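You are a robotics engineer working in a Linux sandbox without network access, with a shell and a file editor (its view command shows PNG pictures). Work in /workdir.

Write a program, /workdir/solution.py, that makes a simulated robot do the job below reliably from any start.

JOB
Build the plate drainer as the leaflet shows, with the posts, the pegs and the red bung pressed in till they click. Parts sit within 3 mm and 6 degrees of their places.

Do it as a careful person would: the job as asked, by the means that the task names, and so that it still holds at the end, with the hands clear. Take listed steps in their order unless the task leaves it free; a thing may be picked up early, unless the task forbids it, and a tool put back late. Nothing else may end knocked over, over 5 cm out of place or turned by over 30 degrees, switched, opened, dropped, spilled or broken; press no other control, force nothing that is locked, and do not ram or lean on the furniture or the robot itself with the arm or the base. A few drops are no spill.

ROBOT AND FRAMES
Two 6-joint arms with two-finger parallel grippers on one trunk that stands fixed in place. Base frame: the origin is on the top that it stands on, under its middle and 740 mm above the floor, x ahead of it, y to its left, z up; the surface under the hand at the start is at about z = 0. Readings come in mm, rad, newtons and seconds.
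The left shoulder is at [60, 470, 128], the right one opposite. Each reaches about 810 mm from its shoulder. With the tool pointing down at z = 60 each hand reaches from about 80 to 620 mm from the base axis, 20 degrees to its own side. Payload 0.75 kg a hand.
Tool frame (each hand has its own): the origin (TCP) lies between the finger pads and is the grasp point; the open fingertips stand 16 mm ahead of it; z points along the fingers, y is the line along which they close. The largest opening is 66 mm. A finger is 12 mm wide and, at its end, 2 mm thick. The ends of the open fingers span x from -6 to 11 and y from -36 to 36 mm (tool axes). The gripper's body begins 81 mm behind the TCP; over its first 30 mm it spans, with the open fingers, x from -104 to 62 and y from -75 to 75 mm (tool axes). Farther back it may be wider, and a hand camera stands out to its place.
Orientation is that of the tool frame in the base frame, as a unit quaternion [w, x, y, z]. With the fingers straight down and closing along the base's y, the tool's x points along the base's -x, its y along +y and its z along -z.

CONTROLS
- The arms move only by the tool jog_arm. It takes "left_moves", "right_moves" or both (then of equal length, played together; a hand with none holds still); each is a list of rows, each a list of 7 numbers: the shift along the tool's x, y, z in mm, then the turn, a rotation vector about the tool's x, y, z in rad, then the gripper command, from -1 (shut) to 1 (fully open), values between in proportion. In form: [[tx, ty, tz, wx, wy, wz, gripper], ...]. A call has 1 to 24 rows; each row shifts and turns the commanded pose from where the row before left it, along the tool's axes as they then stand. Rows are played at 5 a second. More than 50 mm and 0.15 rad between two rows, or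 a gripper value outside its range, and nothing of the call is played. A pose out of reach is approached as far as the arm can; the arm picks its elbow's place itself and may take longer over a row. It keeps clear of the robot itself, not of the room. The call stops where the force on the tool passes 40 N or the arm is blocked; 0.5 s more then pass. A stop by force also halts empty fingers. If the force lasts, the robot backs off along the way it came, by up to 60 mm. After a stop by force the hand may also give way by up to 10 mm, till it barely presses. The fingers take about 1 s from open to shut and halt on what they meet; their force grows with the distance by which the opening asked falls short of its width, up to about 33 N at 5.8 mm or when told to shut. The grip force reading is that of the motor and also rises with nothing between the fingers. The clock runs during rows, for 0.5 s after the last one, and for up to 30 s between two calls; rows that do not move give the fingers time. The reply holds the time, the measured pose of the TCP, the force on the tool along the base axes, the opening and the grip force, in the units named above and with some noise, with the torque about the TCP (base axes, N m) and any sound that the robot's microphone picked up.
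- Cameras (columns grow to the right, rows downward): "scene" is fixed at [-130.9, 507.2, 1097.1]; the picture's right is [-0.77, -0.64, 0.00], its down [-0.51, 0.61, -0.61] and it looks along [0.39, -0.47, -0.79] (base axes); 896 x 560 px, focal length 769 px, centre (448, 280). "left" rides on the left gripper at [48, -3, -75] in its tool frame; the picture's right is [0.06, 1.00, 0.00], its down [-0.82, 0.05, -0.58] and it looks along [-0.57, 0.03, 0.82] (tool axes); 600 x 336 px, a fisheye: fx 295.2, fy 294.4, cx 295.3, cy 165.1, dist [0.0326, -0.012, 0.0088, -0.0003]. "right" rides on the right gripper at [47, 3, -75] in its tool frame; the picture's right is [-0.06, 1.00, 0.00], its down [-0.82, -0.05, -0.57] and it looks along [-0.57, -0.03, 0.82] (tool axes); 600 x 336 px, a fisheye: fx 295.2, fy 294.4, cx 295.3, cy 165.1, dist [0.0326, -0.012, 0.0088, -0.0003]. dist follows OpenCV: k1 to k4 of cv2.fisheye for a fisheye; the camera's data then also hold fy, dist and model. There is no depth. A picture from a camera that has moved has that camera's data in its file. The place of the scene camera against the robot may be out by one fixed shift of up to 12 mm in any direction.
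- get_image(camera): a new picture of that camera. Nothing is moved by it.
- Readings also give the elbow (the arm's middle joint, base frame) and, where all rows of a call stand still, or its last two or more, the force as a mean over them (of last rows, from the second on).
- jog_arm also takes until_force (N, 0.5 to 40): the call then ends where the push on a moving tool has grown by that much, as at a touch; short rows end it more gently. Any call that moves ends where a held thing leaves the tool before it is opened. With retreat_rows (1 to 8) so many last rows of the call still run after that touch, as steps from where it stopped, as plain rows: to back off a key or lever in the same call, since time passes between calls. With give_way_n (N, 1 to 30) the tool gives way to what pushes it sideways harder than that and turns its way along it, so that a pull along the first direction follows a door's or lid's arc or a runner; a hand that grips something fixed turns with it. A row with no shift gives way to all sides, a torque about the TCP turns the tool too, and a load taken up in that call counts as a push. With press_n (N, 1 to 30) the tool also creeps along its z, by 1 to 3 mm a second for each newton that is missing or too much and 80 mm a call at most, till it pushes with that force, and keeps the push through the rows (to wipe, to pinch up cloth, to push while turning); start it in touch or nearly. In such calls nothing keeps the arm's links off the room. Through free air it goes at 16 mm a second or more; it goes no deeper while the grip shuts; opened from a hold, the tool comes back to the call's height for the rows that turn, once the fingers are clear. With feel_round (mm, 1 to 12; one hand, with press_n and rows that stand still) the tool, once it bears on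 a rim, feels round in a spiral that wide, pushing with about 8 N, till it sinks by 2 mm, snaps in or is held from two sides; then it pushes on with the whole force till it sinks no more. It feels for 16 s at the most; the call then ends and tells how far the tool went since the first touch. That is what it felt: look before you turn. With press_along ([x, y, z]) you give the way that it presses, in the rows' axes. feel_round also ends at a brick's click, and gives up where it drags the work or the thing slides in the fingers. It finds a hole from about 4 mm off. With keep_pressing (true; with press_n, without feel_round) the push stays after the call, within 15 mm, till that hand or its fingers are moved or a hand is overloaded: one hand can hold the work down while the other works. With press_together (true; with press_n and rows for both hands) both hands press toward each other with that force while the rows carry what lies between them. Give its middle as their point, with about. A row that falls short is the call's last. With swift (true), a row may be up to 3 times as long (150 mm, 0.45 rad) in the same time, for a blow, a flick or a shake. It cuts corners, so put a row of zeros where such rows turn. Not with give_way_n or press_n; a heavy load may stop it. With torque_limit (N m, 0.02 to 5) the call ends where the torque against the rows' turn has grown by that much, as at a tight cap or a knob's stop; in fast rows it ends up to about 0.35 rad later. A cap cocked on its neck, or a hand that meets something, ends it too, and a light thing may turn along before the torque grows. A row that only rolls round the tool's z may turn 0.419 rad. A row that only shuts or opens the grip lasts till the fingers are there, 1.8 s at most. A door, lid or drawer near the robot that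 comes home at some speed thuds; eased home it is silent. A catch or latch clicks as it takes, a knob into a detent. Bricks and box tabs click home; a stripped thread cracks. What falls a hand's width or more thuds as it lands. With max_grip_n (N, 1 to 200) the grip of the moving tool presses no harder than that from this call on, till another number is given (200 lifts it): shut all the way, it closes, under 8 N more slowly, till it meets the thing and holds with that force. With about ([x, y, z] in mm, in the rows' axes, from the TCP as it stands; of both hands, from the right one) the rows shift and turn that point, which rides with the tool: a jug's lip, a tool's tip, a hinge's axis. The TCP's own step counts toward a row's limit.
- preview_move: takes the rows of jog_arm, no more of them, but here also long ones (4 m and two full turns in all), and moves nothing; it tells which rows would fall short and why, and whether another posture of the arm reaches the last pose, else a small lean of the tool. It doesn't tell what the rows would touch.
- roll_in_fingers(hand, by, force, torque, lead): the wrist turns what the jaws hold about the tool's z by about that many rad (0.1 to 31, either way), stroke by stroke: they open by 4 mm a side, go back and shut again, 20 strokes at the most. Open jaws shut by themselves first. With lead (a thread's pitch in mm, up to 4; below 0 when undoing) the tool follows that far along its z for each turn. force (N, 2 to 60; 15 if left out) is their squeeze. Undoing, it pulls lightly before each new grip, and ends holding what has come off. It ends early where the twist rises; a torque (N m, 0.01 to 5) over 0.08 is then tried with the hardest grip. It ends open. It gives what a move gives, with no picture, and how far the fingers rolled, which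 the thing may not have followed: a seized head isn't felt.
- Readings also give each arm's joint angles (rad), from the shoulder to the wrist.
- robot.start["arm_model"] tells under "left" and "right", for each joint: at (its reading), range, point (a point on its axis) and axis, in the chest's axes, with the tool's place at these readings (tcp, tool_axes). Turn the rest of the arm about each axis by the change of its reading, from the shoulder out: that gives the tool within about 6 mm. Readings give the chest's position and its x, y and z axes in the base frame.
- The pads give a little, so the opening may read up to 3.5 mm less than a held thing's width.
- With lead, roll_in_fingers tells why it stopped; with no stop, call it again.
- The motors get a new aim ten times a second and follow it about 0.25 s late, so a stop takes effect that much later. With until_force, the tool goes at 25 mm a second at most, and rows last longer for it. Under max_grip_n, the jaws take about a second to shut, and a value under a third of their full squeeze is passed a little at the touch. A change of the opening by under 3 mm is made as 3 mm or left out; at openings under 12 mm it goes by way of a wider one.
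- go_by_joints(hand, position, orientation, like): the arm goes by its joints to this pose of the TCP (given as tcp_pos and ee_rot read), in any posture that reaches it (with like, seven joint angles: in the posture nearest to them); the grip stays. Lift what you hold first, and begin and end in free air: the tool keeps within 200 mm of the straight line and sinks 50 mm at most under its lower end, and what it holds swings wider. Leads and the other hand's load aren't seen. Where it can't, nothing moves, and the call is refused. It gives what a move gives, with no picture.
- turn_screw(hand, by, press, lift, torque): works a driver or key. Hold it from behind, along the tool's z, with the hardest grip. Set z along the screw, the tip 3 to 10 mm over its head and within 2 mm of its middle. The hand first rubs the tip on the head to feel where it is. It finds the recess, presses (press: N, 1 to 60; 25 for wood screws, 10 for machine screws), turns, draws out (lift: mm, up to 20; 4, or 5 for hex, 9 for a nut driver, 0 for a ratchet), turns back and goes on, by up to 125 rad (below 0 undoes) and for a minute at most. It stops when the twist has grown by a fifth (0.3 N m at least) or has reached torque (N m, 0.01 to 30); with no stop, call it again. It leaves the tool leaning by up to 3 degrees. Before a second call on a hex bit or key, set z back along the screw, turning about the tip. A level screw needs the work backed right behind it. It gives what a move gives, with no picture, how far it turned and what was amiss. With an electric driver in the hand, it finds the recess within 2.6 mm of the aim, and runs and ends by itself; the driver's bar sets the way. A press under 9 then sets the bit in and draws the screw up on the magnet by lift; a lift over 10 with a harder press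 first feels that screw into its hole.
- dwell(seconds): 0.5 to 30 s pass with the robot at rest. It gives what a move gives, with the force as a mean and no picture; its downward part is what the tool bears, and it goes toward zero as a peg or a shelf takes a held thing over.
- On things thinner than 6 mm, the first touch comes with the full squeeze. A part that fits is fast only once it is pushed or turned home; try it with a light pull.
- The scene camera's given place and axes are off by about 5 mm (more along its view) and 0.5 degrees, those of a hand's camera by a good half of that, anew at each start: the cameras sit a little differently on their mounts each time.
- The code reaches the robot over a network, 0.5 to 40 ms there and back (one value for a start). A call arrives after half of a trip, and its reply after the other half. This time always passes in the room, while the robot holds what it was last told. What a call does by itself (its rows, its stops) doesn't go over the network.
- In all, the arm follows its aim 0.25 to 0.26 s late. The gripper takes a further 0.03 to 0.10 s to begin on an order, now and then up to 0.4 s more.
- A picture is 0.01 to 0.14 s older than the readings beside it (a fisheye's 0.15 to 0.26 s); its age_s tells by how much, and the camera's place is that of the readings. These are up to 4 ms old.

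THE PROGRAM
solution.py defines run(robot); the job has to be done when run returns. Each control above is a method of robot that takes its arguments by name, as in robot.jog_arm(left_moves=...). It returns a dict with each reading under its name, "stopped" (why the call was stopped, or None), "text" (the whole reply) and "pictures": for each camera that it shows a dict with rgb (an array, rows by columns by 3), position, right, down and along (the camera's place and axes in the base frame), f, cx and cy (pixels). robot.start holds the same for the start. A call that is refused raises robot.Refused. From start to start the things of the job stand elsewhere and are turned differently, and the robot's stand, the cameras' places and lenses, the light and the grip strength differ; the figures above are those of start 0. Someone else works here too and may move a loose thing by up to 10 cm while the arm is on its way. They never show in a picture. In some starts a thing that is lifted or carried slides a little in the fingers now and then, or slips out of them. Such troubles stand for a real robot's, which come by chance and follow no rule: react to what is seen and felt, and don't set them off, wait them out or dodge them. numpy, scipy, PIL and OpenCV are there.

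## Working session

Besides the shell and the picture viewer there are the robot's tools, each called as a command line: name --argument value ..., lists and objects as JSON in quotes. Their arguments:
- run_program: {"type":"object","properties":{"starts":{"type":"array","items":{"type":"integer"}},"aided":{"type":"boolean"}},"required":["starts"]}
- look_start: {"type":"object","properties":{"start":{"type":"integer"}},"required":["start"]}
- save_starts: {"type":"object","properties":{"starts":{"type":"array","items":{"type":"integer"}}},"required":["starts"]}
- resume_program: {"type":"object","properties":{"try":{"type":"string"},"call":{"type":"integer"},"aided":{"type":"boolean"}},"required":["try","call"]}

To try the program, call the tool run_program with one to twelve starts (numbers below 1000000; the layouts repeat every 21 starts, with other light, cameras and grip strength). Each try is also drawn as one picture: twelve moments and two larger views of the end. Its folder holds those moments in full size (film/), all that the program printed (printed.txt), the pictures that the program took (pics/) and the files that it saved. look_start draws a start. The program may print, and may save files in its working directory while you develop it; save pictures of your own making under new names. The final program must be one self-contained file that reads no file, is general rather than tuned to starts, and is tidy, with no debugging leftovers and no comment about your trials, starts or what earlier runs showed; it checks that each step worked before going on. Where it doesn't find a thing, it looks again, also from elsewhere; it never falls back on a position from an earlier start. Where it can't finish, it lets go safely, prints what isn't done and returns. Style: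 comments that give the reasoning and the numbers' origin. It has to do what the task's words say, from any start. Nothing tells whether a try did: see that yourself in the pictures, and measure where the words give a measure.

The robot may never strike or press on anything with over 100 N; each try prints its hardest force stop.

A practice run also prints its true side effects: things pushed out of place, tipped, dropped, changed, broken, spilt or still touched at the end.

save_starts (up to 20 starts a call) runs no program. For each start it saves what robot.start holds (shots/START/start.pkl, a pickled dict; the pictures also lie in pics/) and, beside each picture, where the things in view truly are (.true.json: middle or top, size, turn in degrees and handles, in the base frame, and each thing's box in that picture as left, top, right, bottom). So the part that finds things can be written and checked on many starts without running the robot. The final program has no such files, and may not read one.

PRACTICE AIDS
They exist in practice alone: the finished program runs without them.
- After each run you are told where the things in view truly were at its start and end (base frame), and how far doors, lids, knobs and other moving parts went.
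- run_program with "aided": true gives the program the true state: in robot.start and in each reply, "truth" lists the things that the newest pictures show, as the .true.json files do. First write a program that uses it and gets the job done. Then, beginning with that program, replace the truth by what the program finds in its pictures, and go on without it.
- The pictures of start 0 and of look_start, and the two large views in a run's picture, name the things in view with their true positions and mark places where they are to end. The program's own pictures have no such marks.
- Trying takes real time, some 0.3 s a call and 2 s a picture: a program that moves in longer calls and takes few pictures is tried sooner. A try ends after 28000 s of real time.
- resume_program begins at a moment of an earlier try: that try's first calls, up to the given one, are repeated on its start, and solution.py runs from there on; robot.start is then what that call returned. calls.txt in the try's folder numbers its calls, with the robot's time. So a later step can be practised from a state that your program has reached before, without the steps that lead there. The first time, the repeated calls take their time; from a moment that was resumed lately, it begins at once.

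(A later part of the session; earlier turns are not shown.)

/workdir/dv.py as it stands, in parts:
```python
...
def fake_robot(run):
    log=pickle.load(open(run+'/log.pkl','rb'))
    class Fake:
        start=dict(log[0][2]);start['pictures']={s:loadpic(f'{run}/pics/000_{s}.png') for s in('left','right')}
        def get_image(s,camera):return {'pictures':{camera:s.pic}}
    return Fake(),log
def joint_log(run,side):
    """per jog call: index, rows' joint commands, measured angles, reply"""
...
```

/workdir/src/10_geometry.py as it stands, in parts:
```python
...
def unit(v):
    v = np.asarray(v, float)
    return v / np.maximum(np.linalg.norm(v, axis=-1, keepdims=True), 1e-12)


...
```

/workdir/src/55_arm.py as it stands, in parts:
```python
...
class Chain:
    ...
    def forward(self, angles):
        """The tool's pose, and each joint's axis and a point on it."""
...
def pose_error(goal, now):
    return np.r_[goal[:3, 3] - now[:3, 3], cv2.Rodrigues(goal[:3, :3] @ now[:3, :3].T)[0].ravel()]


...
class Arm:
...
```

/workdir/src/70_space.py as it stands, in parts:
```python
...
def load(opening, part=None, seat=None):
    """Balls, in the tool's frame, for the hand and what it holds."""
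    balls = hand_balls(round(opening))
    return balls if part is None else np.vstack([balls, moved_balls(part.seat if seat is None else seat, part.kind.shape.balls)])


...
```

View /workdir/v/lay.png

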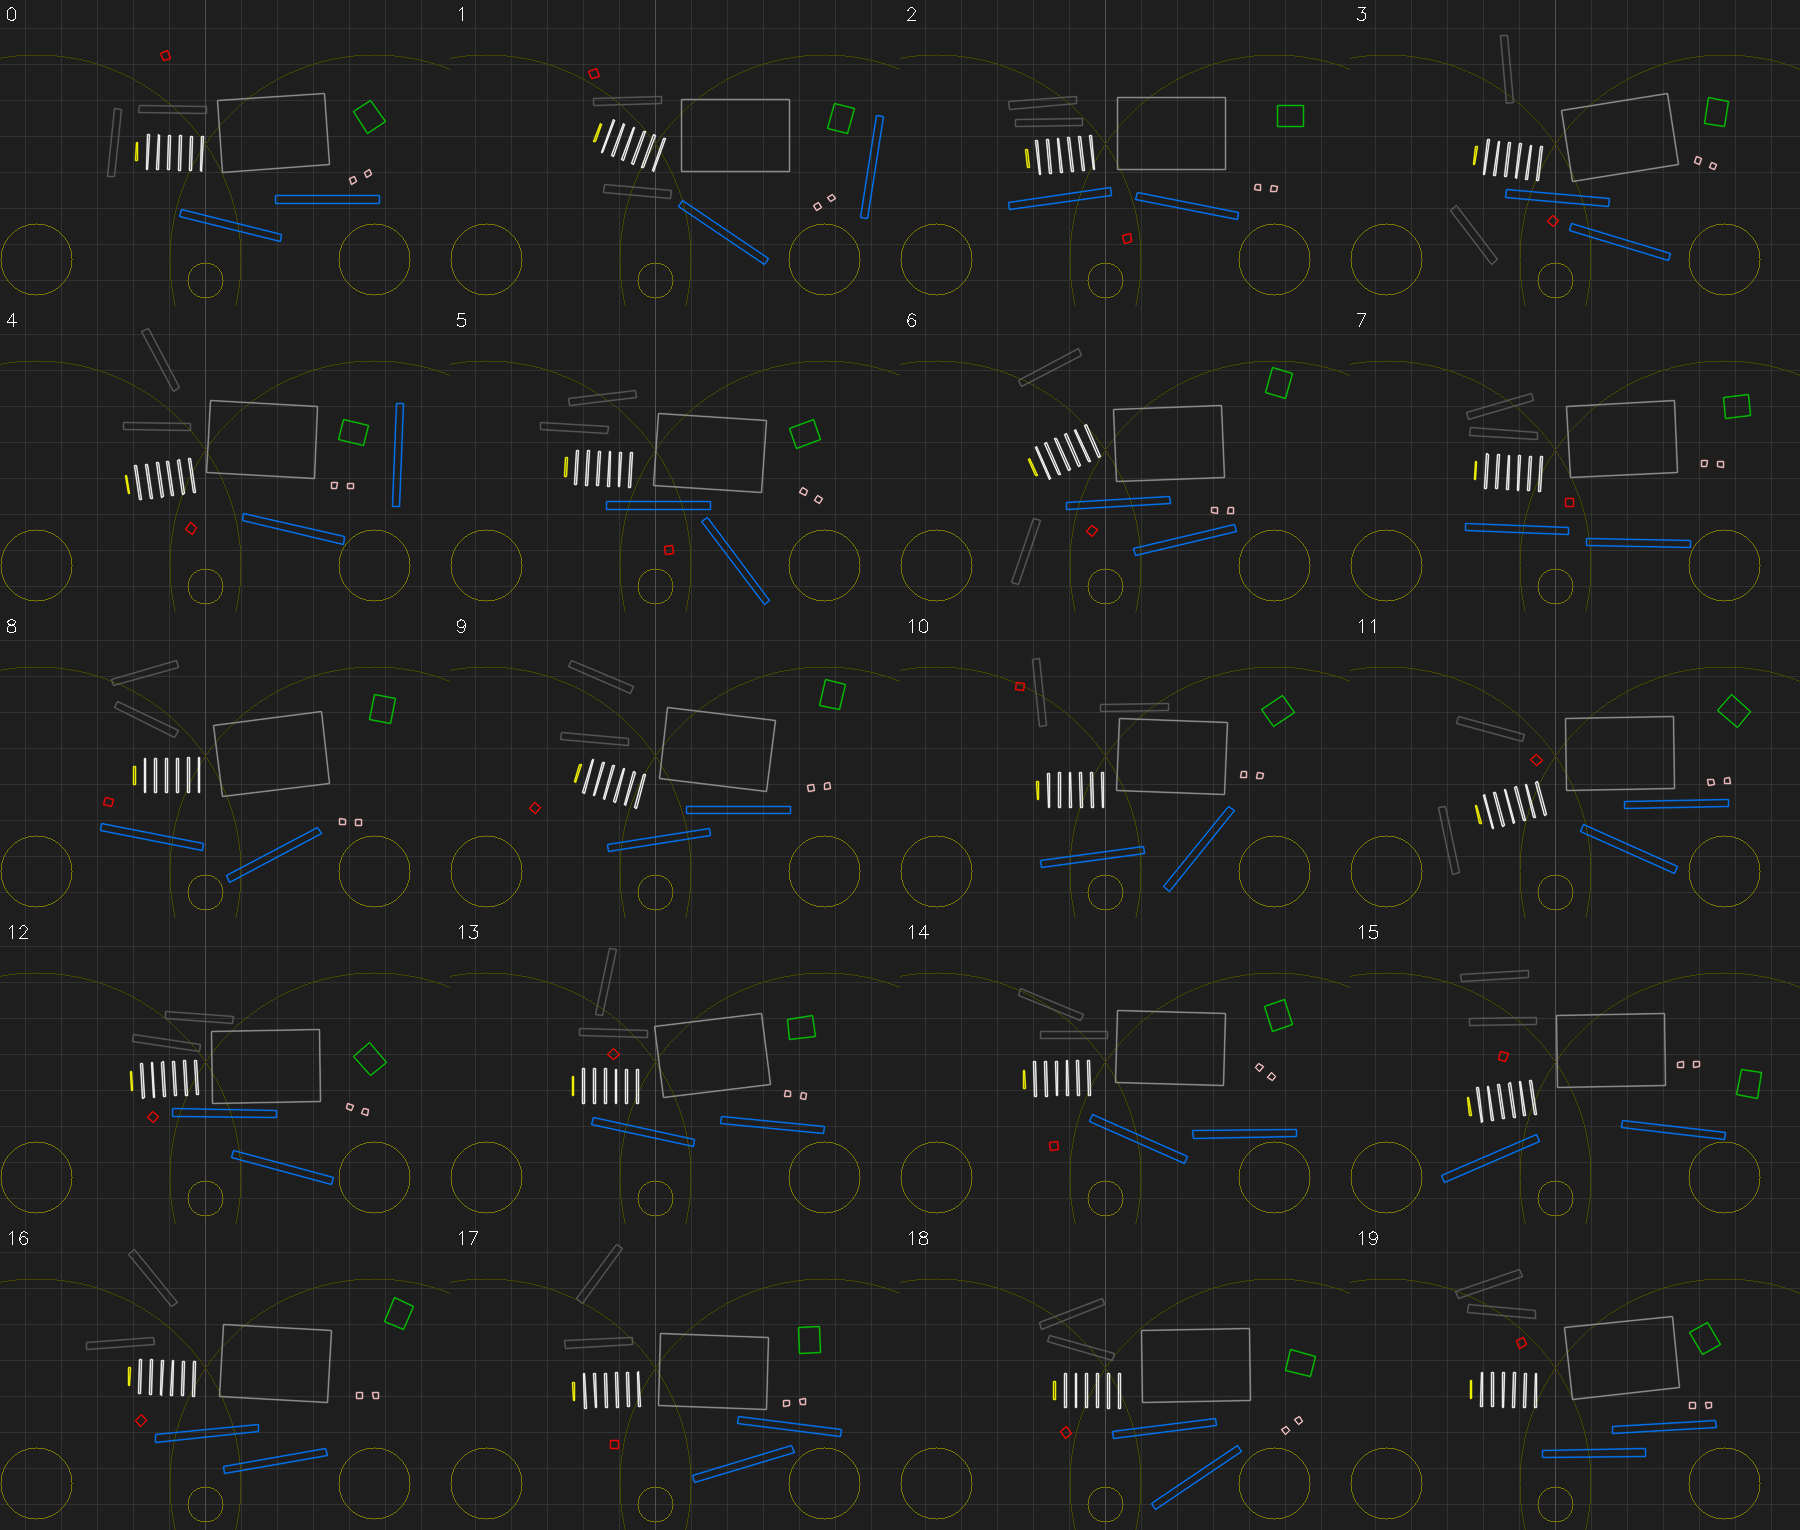

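View /workdir/v/a.png

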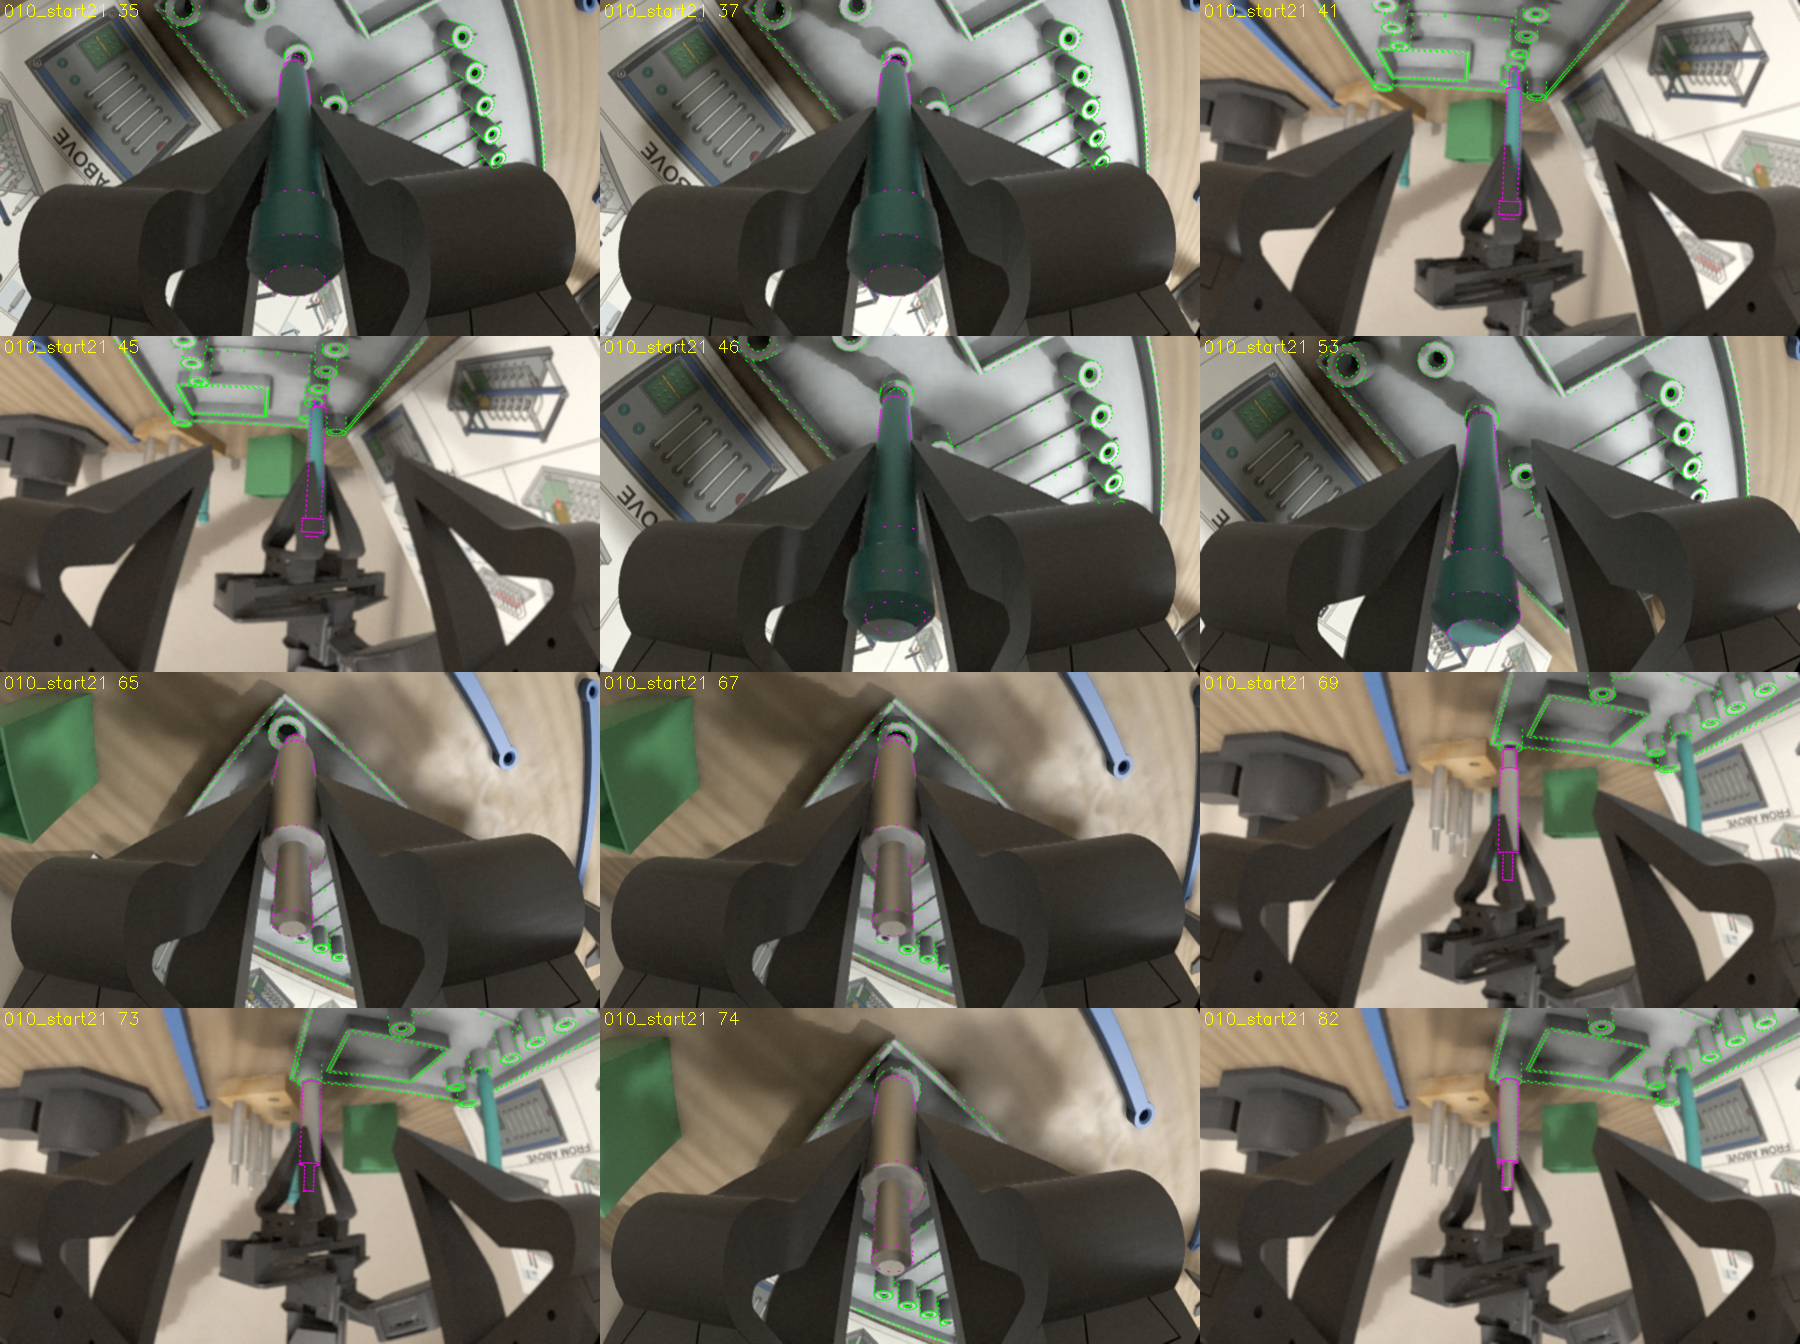

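```bash
cd /workdir && grep -v "^  \[" runs/010_start21/printed.txt | cut -c1-330; python3 - <<'E'
import pickle
L=pickle.load(open('runs/010_start21/log.pkl','rb'))
for i,(n,k,o) in enumerate(L):
    if 'press_n' in k and i>70: print(i,{a:b for a,b in k.items() if 'moves' not in a});print(o['text']);print(o.keys());break
E
```

```text
== peg plan 0.86 0 0.6 s
  settle 0.8528780334915265
  miss [-0.62  0.41  0.84] [ 0.03 -0.29  0.21] gap 11.0 moved [-0.2  -0.01 -0.2 ] 
  lifted gap 11.0 [ 0.   0.6 -5.3] 
  above [-0.45  0.25 21.14] F [2.5 0.7 3.7] gap 11.0 lag [-1.  0.  3. -6. -3.  0.] 
  enter [ 1.19 -0.05 16.06] F [ 1.3 -0.4  3.9] gap 11.0 lag [-1.  4.  4. -6. -2.  3.] 
  mid [ 2.83 -1.96 15.23] F [ 4.39  1.87 12.92] gap 11.0 lag [-1. 11.  5. -6. -2.  6.] 
  down [ 4.99 -1.78  6.76] F [0.88 1.17 7.64] gap 11.3 lag [-3.  8. 11. -7. -4.  3.] 
  press10 [ 4.93 -1.7   5.32] F [ 1.84  1.52 12.13] gap 11.0 lag [-3.  8.  6. -7.  2.  4.] 
  press20 [ 8.48 -2.13  4.71] F [ 1.02  0.96 20.28] gap 11.3 lag [ -6.  15.  -8. -10.  28.   3.] 
  press30 [ 12.29  -2.61 -10.5 ] F [-2.58 -0.67 24.7 ] gap 11.3 lag [ -9.   3. -42. -12.  91.   3.] 
  opened [ -2.94  -3.34 -14.75] 
  seat [ 0.78 -0.48  5.23 -0.41 -0.65  0.06]
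== post plan 0.43 0 0.7 s
  settle 1.0420652416424252
  miss [ 0.32 -0.81 -1.14] [-0.07  0.04  0.7 ] gap 14.4 moved [ 0.03  0.24 -0.83] 
  lifted gap 14.4 [ 1.4  1.1 -5.7] 
  above [-0.5  -0.46 21.2 ] F [0.9 0.3 3.2] gap 14.4 lag [ -5. -28. -12.   8.  -5.  -4.] 
  enter [ 0.88 -0.31 13.15] F [1.2 1.2 3.8] gap 14.4 lag [ -4. -31. -11.   7.  -2.   0.] 
  mid [ 1.09 -0.44  8.77] F [0.91 1.22 3.22] gap 14.4 lag [ -3. -33. -14.   2.  -2.   2.] 
  down [ 2.36 -0.85  1.98] F [-1.24  1.    9.85] gap 14.4 lag [ -2. -27. -13.   0.  -2.   6.] 
  press10 [ 3.58 -1.3   1.91] F [-2.12  0.42 12.14] gap 14.6 lag [ -2. -27. -13.  -0.   2.   6.] 
  press20 [ 5.46 -1.24 -2.92] F [-4.74 -0.75 19.56] gap 14.6 lag [ -3. -32. -26.  -2.  30.   6.] heard: snap
  press30 [  9.31  -0.75 -25.25] F [-2.79  0.1  20.82] gap 14.6 lag [ -8. -76. -60.  -4. 118.   6.] 
  opened [-4.4  -3.09 -8.93] 
  seat [ 0.14 -0.01  1.    0.17  0.01  0.  ]
real time 192 from 13:17:40
75 {'press_n': 10, 'press_along': [0.008289852317455227, 0.0058831363095363754, 0.9999483321930778]}
clock: 105.4
left_tcp_pos: [293.6, -195.8, 129.3]
left_ee_rot: [0.338, 0.586, 0.687, -0.268]
left_contact_force: [-4.5, 11.5, -0.4]
left_mean force: [-5.02, 11.69, -0.1]
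left_ft_torque: [0.01, 0.1, -0.01]
left_finger_gap: 66.0
left_grasp_force: 0.1
left_joint angles: [1.194, 0.791, 0.0, 0.92, 0.267, 0.564, -0.38]
left_elbow: [154.2, 233.0, 297.0]
right_tcp_pos: [336.6, -327.5, 87.7]
right_ee_rot: [-0.007, -0.384, 0.922, 0.043]
right_contact_force: [-1.3, 1.0, 12.2]
right_mean force: [-2.12, 0.42, 12.14]
right_ft_torque: [-0.06, 0.24, 0.04]
right_finger_gap: 14.6
right_grasp_force: 33.1
right_joint angles: [0.419, -0.035, 0.0, 2.103, 0.099, 1.086, -0.415]
right_elbow: [105.0, -450.1, 429.8]
right joints allow a turn about the tool's z of: [3.491, -2.618]
chest position: [-0.1, -0.2, 128.1]
chest axes: [[1.0, 0.0, 0.0001], [0.0, 1.0, -0.0001], [-0.0001, 0.0001, 1.0]]
dict_keys(['stopped', 'text', 'clock', 'left_tcp_pos', 'left_ee_rot', 'left_contact_force', 'left_mean force', 'left_ft_torque', 'left_finger_gap', 'left_grasp_force', 'left_joint angles', 'left_elbow', 'right_tcp_pos', 'right_ee_rot', 'right_contact_force', 'right_mean force', 'right_ft_torque', 'right_finger_gap', 'right_grasp_force', 'right_joint angles', 'right_elbow', "right joints allow a turn about the tool's z of", 'chest position', 'chest axes', 'truth', 'pictures'])
```

```bash
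cd /workdir && grep -v "^  \[" runs/010_start0/printed.txt | cut -c1-200; grep -v "^  \[" runs/010_start35/printed.txt | cut -c1-200 | head -14; python3 ov.py runs/010_start42 w=600 $(ls runs/010_start42/ov | sed 's/.pkl//' | tail -n +11 | head -9); ls runs/010_start42/ov | tr '\n' ' '
```

```text
== peg plan 0.86 0 0.6 s
  settle 0.2776598867749648
  miss [ 0.01 -0.08 -0.53] [0.13 0.18 0.42] gap 11.1 moved [-0.22 -0.06 -0.71] 
  lifted gap 11.1 [-0.2  0.3 -5. ] 
  above [-0.37 -0.53 20.74] F [1.5 0.8 3.2] gap 11.1 lag [-2.  7.  4. -3. -5. -5.] 
  enter [ 0.17 -1.14 13.88] F [1.3 0.5 3.2] gap 11.1 lag [-2.  5.  6. -1. -4. -7.] 
  mid [ 0.9  -0.44 11.31] F [1.61 0.89 4.56] gap 11.1 lag [  0.   0.  11.  -4. -15.   3.] 
  down [ 2.   -0.91  4.97] F [-0.12  0.19  6.46] gap 11.1 lag [  1.   5.  12.  -6. -15.   4.] 
  lean10 [ 5.1  -1.82  2.52] F [ 2.58  1.69 13.33] gap 11.1 lag [  1.  11.  16. -10. -12.   6.] 
  lean20 [ 8.65 -2.58  2.01] F [-0.17  0.41 22.09] gap 11.2 lag [ -1.  27.  24. -13. -18.   6.] 
  lean30 [10.4  -2.95 -2.17] F [-4.24 -1.74 24.93] gap 11.3 lag [ -1.  40.  22. -15. -18.   6.] 
  lean40 [ 11.96  -3.   -12.51] F [-5.13 -1.75 24.39] gap 11.2 lag [ -3.  37.  26. -15. -20.  -2.] 
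  lean50 [ 14.76  -1.1  -32.46] F [ 1.84  2.75 18.  ] gap 0.0 lag [-11.  16.  26. -14.  -7.   5.] heard: snap
  relax [ -3.38   4.74 -14.02] F [  1.97   1.3  -10.23] gap 0.0 lag [ -3. -35.  -3.  -5.  -4.  -3.] 
  opened [ 1.35 -0.4   7.49] 
  seat [ 1.23 -1.34  0.63 -0.44  3.87  0.07]
== post plan 0.43 0 0.7 s
  settle 0.8375459720538954
  miss [ 0.43  0.6  -0.8 ] [-0.09 -0.07  0.04] gap 14.6 moved [-0.28 -0.4  -1.57] 
  lifted gap 14.6 [-0.1  0.  -6.2] 
  above [ 0.28 -0.29 20.19] F [-5.5 -2.8 -1.1] gap 14.6 lag [  3.   4.  -4. -10.  -8.   3.] 
  enter [ 3.02 -1.35 17.48] F [ 2.9  1.3 12.6] gap 14.6 lag [ -2.   9.  16. -10.  -9.   8.] 
  mid [ 8.19 -2.38 15.88] F [ 1.43  2.34 19.75] gap 14.6 lag [ -8.  20.  24. -15.  -8.  -4.] 
  down [ 9.87 -2.81  9.23] F [-0.59  2.53 21.72] gap 14.6 lag [-10.  26.  25. -14.  -8.  -4.] 
  lean10 [10.17 -2.57  3.07] F [-0.37  3.06 21.86] gap 14.6 lag [-10.  26.  25. -15.  -8.   1.] 
  lean20 [11.32 -2.66 -7.06] F [-0.05  3.55 21.57] gap 14.6 lag [-10.  25.  27. -18.  -9.   5.] 
  lean30 [ 12.78  -2.55 -16.22] F [ 0.32  3.79 21.44] gap 14.6 lag [-14.  26.  29. -18. -10.   1.] 
  lean40 [ 15.36  -2.93 -26.32] F [ 2.6   5.69 19.87] gap 14.6 lag [-17.  24.  31. -20.  -6.   0.] 
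  lean50 [ 22.09  -3.39 -35.24] F [ 7.78 11.07 16.79] gap 14.6 lag [-26.  26.  33. -25.   9.   3.] 
  relax [-4.09  2.5  -6.11] F [ 0.24  0.79 -5.52] gap 14.6 lag [ -3. -10.  -6.  -5.   3.  -3.] 
  opened [ 0.51 -0.37  1.04] 
  seat [0. 0. 0. 0. 0. 0.]
real time 203 from 13:17:39
== peg plan 0.82 0 0.7 s
  settle 0.6131616038020686
  miss [-0.2   0.42 -0.81] [ 0.11 -0.26 -0.57] gap 11.0 moved [-0.66  0.23  1.14] 
  lifted gap 11.0 [ 0.9  1.  -5.6] 
  above [ 0.33  0.35 20.4 ] F [ 0.9 -0.2  3.6] gap 11.0 lag [ 1.  9.  2. -0. -5.  2.] 
  enter [ 1.18 -0.01 13.92] F [1.8 0.9 4.6] gap 11.0 lag [-3.  8.  3. -2. -3. -7.] 
  mid [ 2.88 -0.4  11.56] F [1.82 1.3  7.86] gap 11.0 lag [ -1.   3.  10.  -9. -10.   1.] 
  down [ 3.93 -0.82  6.83] F [0.83 0.96 9.76] gap 11.0 lag [ -2.  11.  11.  -9. -12.   1.] 
  press10 [ 5.55 -0.94  5.99] F [ 0.07  0.8  12.4 ] gap 11.0 lag [ -2.  11.   9. -11.  -4.   1.] 
  press20 [ 9.33 -1.73  5.07] F [-0.09  0.69 20.45] gap 11.3 lag [ -4.  14.   2. -12.  18.   1.] 
  press30 [13.37 -2.39 -5.47] F [-3.79 -1.07 26.59] gap 11.3 lag [ -6.   7. -26. -14.  71.   1.] 
  opened [ -4.04  -3.21 -21.86] 
  seat [ 0.19 -0.15  5.16 -0.12  0.19 -0.  ]
== post plan 0.39 0 0.4 s
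0003.pkl 0005.pkl 0007.pkl 0009.pkl 0011.pkl 0014.pkl 0016.pkl 0018.pkl 0020.pkl 0022.pkl 0026.pkl 0033.pkl 0035.pkl 0040.pkl 0044.pkl 0045.pkl 0048.pkl 0049.pkl 0053.pkl 0062.pkl 0064.pkl 0071.pkl 0075.pkl 0076.pkl 0079.pkl 0080.pkl 0083.pkl 0086.pkl 0094.pkl 0096.pkl 0103.pkl 0107.pkl 0108.pkl 0111.pkl 0112.pkl 
```

View /workdir/v/a.png

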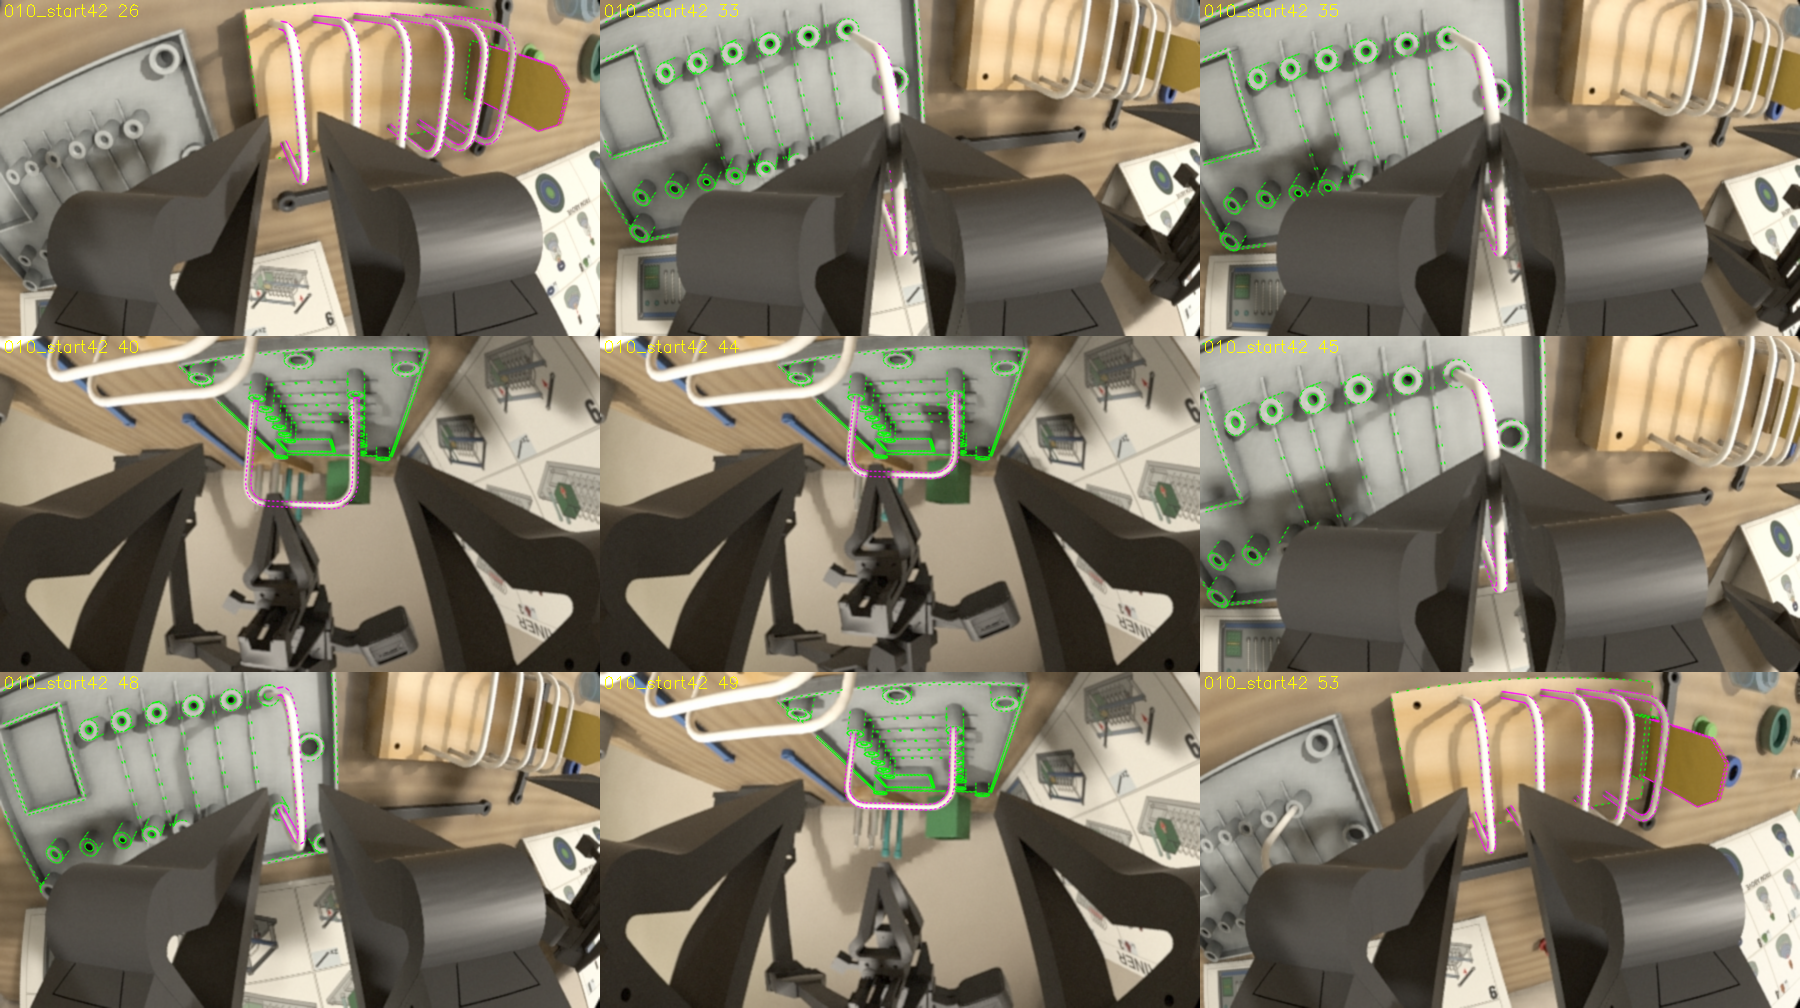

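```bash
cd /workdir && cat > an8.py <<'E'
from dv import *
for run,rng in(('runs/010_start0',(40,50)),('runs/010_start0',(68,84))):
    rob,log=fake_robot(run);A=Arm(rob,'right');first=None
    for i,cs,q,o,k in joint_log(run,'right'):
        if not rng[0]<=i<=rng[1]:continue
        T,ax,pt=A.chain.forward(q);C=A.chain.forward(cs[-1])[0]
        if first is None:first=T,q,C;rad=unit((T[:3,3]-pt[0])*(1,1,0));Rm=np.array([rad,np.cross(Z,rad),Z]);print('pts',(pt[[1,2,4]]-T[:3,3])@Rm.T,'q',q)
        e=pose_error(T,first[0]);c=pose_error(C,first[2])
        print(i,'tcp',Rm@e[:3],Rm@e[3:]*1e3,'cmd',Rm@c[:3],'F',Rm@np.array(o.get('right_mean force',o['right_contact_force'])),'M',Rm@np.array(o['right_ft_torque']),'dq',((q-first[1])*1e3).round(),'lag',((cs[-1]-q)*1e3).round())
E
python3 an8.py
```

```text
pts [[-456.65    0.     19.16]
 [-285.97   -6.96  272.87]
 [   4.49  -18.79  198.78]] q [ 0.45  0.4   1.42  0.1   1.35 -0.64]
40 tcp [0. 0. 0.] [0. 0. 0.] cmd [0. 0. 0.] F [ 1.38 -0.17  3.2 ] M [-0.    0.23  0.04] dq [0. 0. 0. 0. 0. 0.] lag [-2.  5.  6. -1. -4. -7.]
41 tcp [-0.05  0.7  -2.51] [ 3.15 -3.97  7.09] cmd [ 0.77  1.1  -1.79] F [1.84 0.03 4.56] M [-0.07  0.33  0.06] dq [  0.  -0.   9.   3. -12.  -9.] lag [  0.   0.  11.  -4. -15.   3.]
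42 tcp [ 0.62  0.71 -8.85] [  4.44 -10.24   5.01] cmd [  0.83   1.03 -10.81] F [-0.02  0.22  6.46] M [-0.1   0.41  0.04] dq [ -0.   4.  25.   6. -38. -11.] lag [  1.   5.  12.  -6. -15.   4.]
45 tcp [  2.68   1.39 -11.27] [  6.71 -22.3    3.81] cmd [  0.87   0.99 -16.82] F [ 3.07  0.28 13.33] M [-0.12  0.44  0.07] dq [ -0.   5.  32.   9. -58. -12.] lag [  1.  11.  16. -10. -12.   6.]
46 tcp [  4.54   2.46 -11.82] [  8.4  -39.79   1.81] cmd [  0.94   0.9  -26.85] F [ 0.04  0.44 22.09] M [-0.12  0.44  0.07] dq [  1.  -0.  42.  13. -80. -12.] lag [ -1.  27.  24. -13. -18.   6.]
47 tcp [  5.14   2.88 -16.05] [  9.07 -52.02  -1.33] cmd [  1.     0.8  -36.88] F [-4.56  0.45 24.93] M [-0.07  0.44  0.04] dq [   2.   -2.   60.   15. -109.  -12.] lag [ -1.  40.  22. -15. -18.   6.]
48 tcp [  6.52   3.67 -26.4 ] [  7.63 -49.99  -9.02] cmd [  1.06   0.69 -46.87] F [-5.35  0.86 24.39] M [0.03 0.38 0.06] dq [   4.   14.   70.   14. -134.   -4.] lag [ -3.  37.  26. -15. -20.  -2.]
49 tcp [  8.32   6.73 -46.31] [  5.59 -41.87   1.81] cmd [  1.12   0.57 -56.89] F [ 2.91  1.57 18.  ] M [-0.26  0.48  0.09] dq [  12.   49.   84.   13. -174.  -11.] lag [-11.  16.  26. -14.  -7.   5.]
pts [[-301.72    0.     21.42]
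 [-270.23   -2.37  325.64]
 [   0.69  -22.67  198.43]] q [ 0.41 -0.09  2.1   0.12  1.15 -0.68]
69 tcp [0. 0. 0.] [0. 0. 0.] cmd [0. 0. 0.] F [ 0.67 -0.01  3.8 ] M [-0.05  0.25  0.05] dq [0. 0. 0. 0. 0. 0.] lag [-2.  6.  9. -8. -6.  1.]
70 tcp [-2.31 -0.04 -0.37] [-0.61 10.48  1.68] cmd [-2.36  1.07 -0.27] F [-0.94  0.15  1.4 ] M [ 0.06 -0.18 -0.06] dq [ 0. -0.  1. -2.  9.  0.] lag [  4.   7.   7. -12.  -4.   1.]
71 tcp [-0.4   0.11 -1.12] [-2.57  5.38  5.6 ] cmd [4.33 0.73 3.04] F [-6.17  0.06 -1.1 ] M [0.02 0.11 0.04] dq [ 2.  4. -0. -3.  2. -2.] lag [  3.   4.  -4. -10.  -8.   3.]
73 tcp [ 1.56  0.4  -3.84] [-0.54 -7.   -0.94] cmd [-0.61 -0.08 -6.7 ] F [ 3.17 -0.19 12.6 ] M [-0.08  0.23  0.12] dq [  2.   6.   7.   1. -21.  -0.] lag [ -2.   9.  16. -10.  -9.   8.]
74 tcp [ 4.59  2.26 -5.57] [ -2.99 -29.08  -4.09] cmd [ -0.73  -0.4  -13.65] F [ 2.35  1.42 19.75] M [0.08 0.23 0.06] dq [  9.   4.  16.   2. -51.   7.] lag [ -8.  20.  24. -15.  -8.  -4.]
75 tcp [  5.56   2.68 -12.31] [ -5.35 -36.74  -4.73] cmd [ -0.82  -0.58 -22.64] F [ 0.64  2.52 21.72] M [-0.04  0.28  0.12] dq [ 12.  12.  32.   2. -83.   7.] lag [-10.  26.  25. -14.  -8.  -4.]
78 tcp [  5.69   2.82 -18.47] [ -5.18 -36.6   -1.21] cmd [ -0.89  -0.71 -28.64] F [ 1.08  2.89 21.86] M [-0.08  0.23  0.09] dq [  12.   23.   43.    4. -104.    0.] lag [-10.  26.  25. -15.  -8.   1.]
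79 tcp [  6.67   2.96 -28.59] [ -4.52 -36.64  -2.35] cmd [ -0.99  -0.94 -38.63] F [ 1.59  3.17 21.57] M [-0.02  0.22  0.14] dq [  13.   44.   57.    7. -139.   -4.] lag [-10.  25.  27. -18.  -9.   5.]
80 tcp [  7.57   3.6  -37.8 ] [ -6.62 -37.97  -5.33] cmd [ -1.1   -1.19 -48.61] F [ 2.03  3.21 21.44] M [-0.03  0.17  0.1 ] dq [  16.   63.   71.    8. -174.   -1.] lag [-14.  26.  29. -18. -10.   1.]
81 tcp [  9.52   4.28 -47.96] [ -7.64 -41.87  -7.83] cmd [ -1.22  -1.45 -58.59] F [ 4.93  3.85 19.87] M [-0.14  0.14  0.11] dq [  19.   86.   84.   10. -214.   -2.] lag [-17.  24.  31. -20.  -6.   0.]
82 tcp [ 13.82   6.94 -57.01] [ -7.94 -60.64  -3.69] cmd [ -1.33  -1.73 -68.57] F [12.01  6.23 16.79] M [-0.18  0.05  0.15] dq [  28.  107.   95.   16. -265.   -6.] lag [-26.  26.  33. -25.   9.   3.]
84 tcp [ -4.78  -0.31 -27.55] [-9.22 20.05 -5.61] cmd [ -0.79  -0.5  -18.67] F [ 0.58  0.59 -5.52] M [ 0.03 -0.24 -0.03] dq [  5.  42.  56.  -7. -79.   5.] lag [ -3. -10.  -6.  -6.   3.  -2.]
```

```bash
cd /workdir && python3 ov.py runs/010_start42 w=900 c=230,0,600,200 26 53 c=200,0,400,280 w=600 33 35 && grep -n "^  \[" runs/010_start42/printed.txt | tail -n +11 | cut -c1-120 | head -14
```

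```text
12:  [26] r stand n=671 s=0.53 [-1.43 -0.96  1.33] [0.04 0.25 0.06] 
16:  [33] r hoop n=53 s=0.47 [-1.3   1.93  0.58] [ 1.31  0.93 -1.3 ] 
17:  [33] r base n=631 s=0.80 [-0.17 -0.34  0.21] [ 0.04 -0.02 -0.02] 
18:  [35] r hoop n=53 s=0.47 [-0.18  0.11  0.14] [ 0.03  0.14 -0.09] 
19:  [35] r base n=568 s=0.81 [ 0.02 -0.07 -0.05] [0.04 0.02 0.02] 
25:  [48] r base n=637 s=0.79 [-0.27  0.3   0.46] [0.06 0.04 0.01] 
26:  [48] r hoop n=87 s=0.51 [-1.62 -1.6  -2.86] [1.8  0.13 0.41] 
27:  [49] l base n=848 s=0.55 [ 0.36 -0.82  0.41] [ 0.18 -0.32 -0.05] 
28:  [49] l hoop n=114 s=0.82 [0.24 0.43 2.44] [-1.24  0.24  0.22] 
31:  [53] r stand n=592 s=0.55 [0.89 1.46 0.13] [-0.03  0.02 -0.43] 
35:  [62] r hoop n=54 s=0.44 [-2.87 -4.55 -1.73] [-2.41  1.17  0.37] REJECTED
36:  [62] r base n=625 s=0.80 [0.48 0.35 0.17] [ 0.04  0.01 -0.02] 
37:  [64] r hoop n=53 s=0.51 [-3.01 -4.32 -1.75] [-2.28  1.22  0.2 ] 
38:  [64] r base n=526 s=0.80 [ 0.03 -0.   -0.21] [0.02 0.01 0.04] 
```

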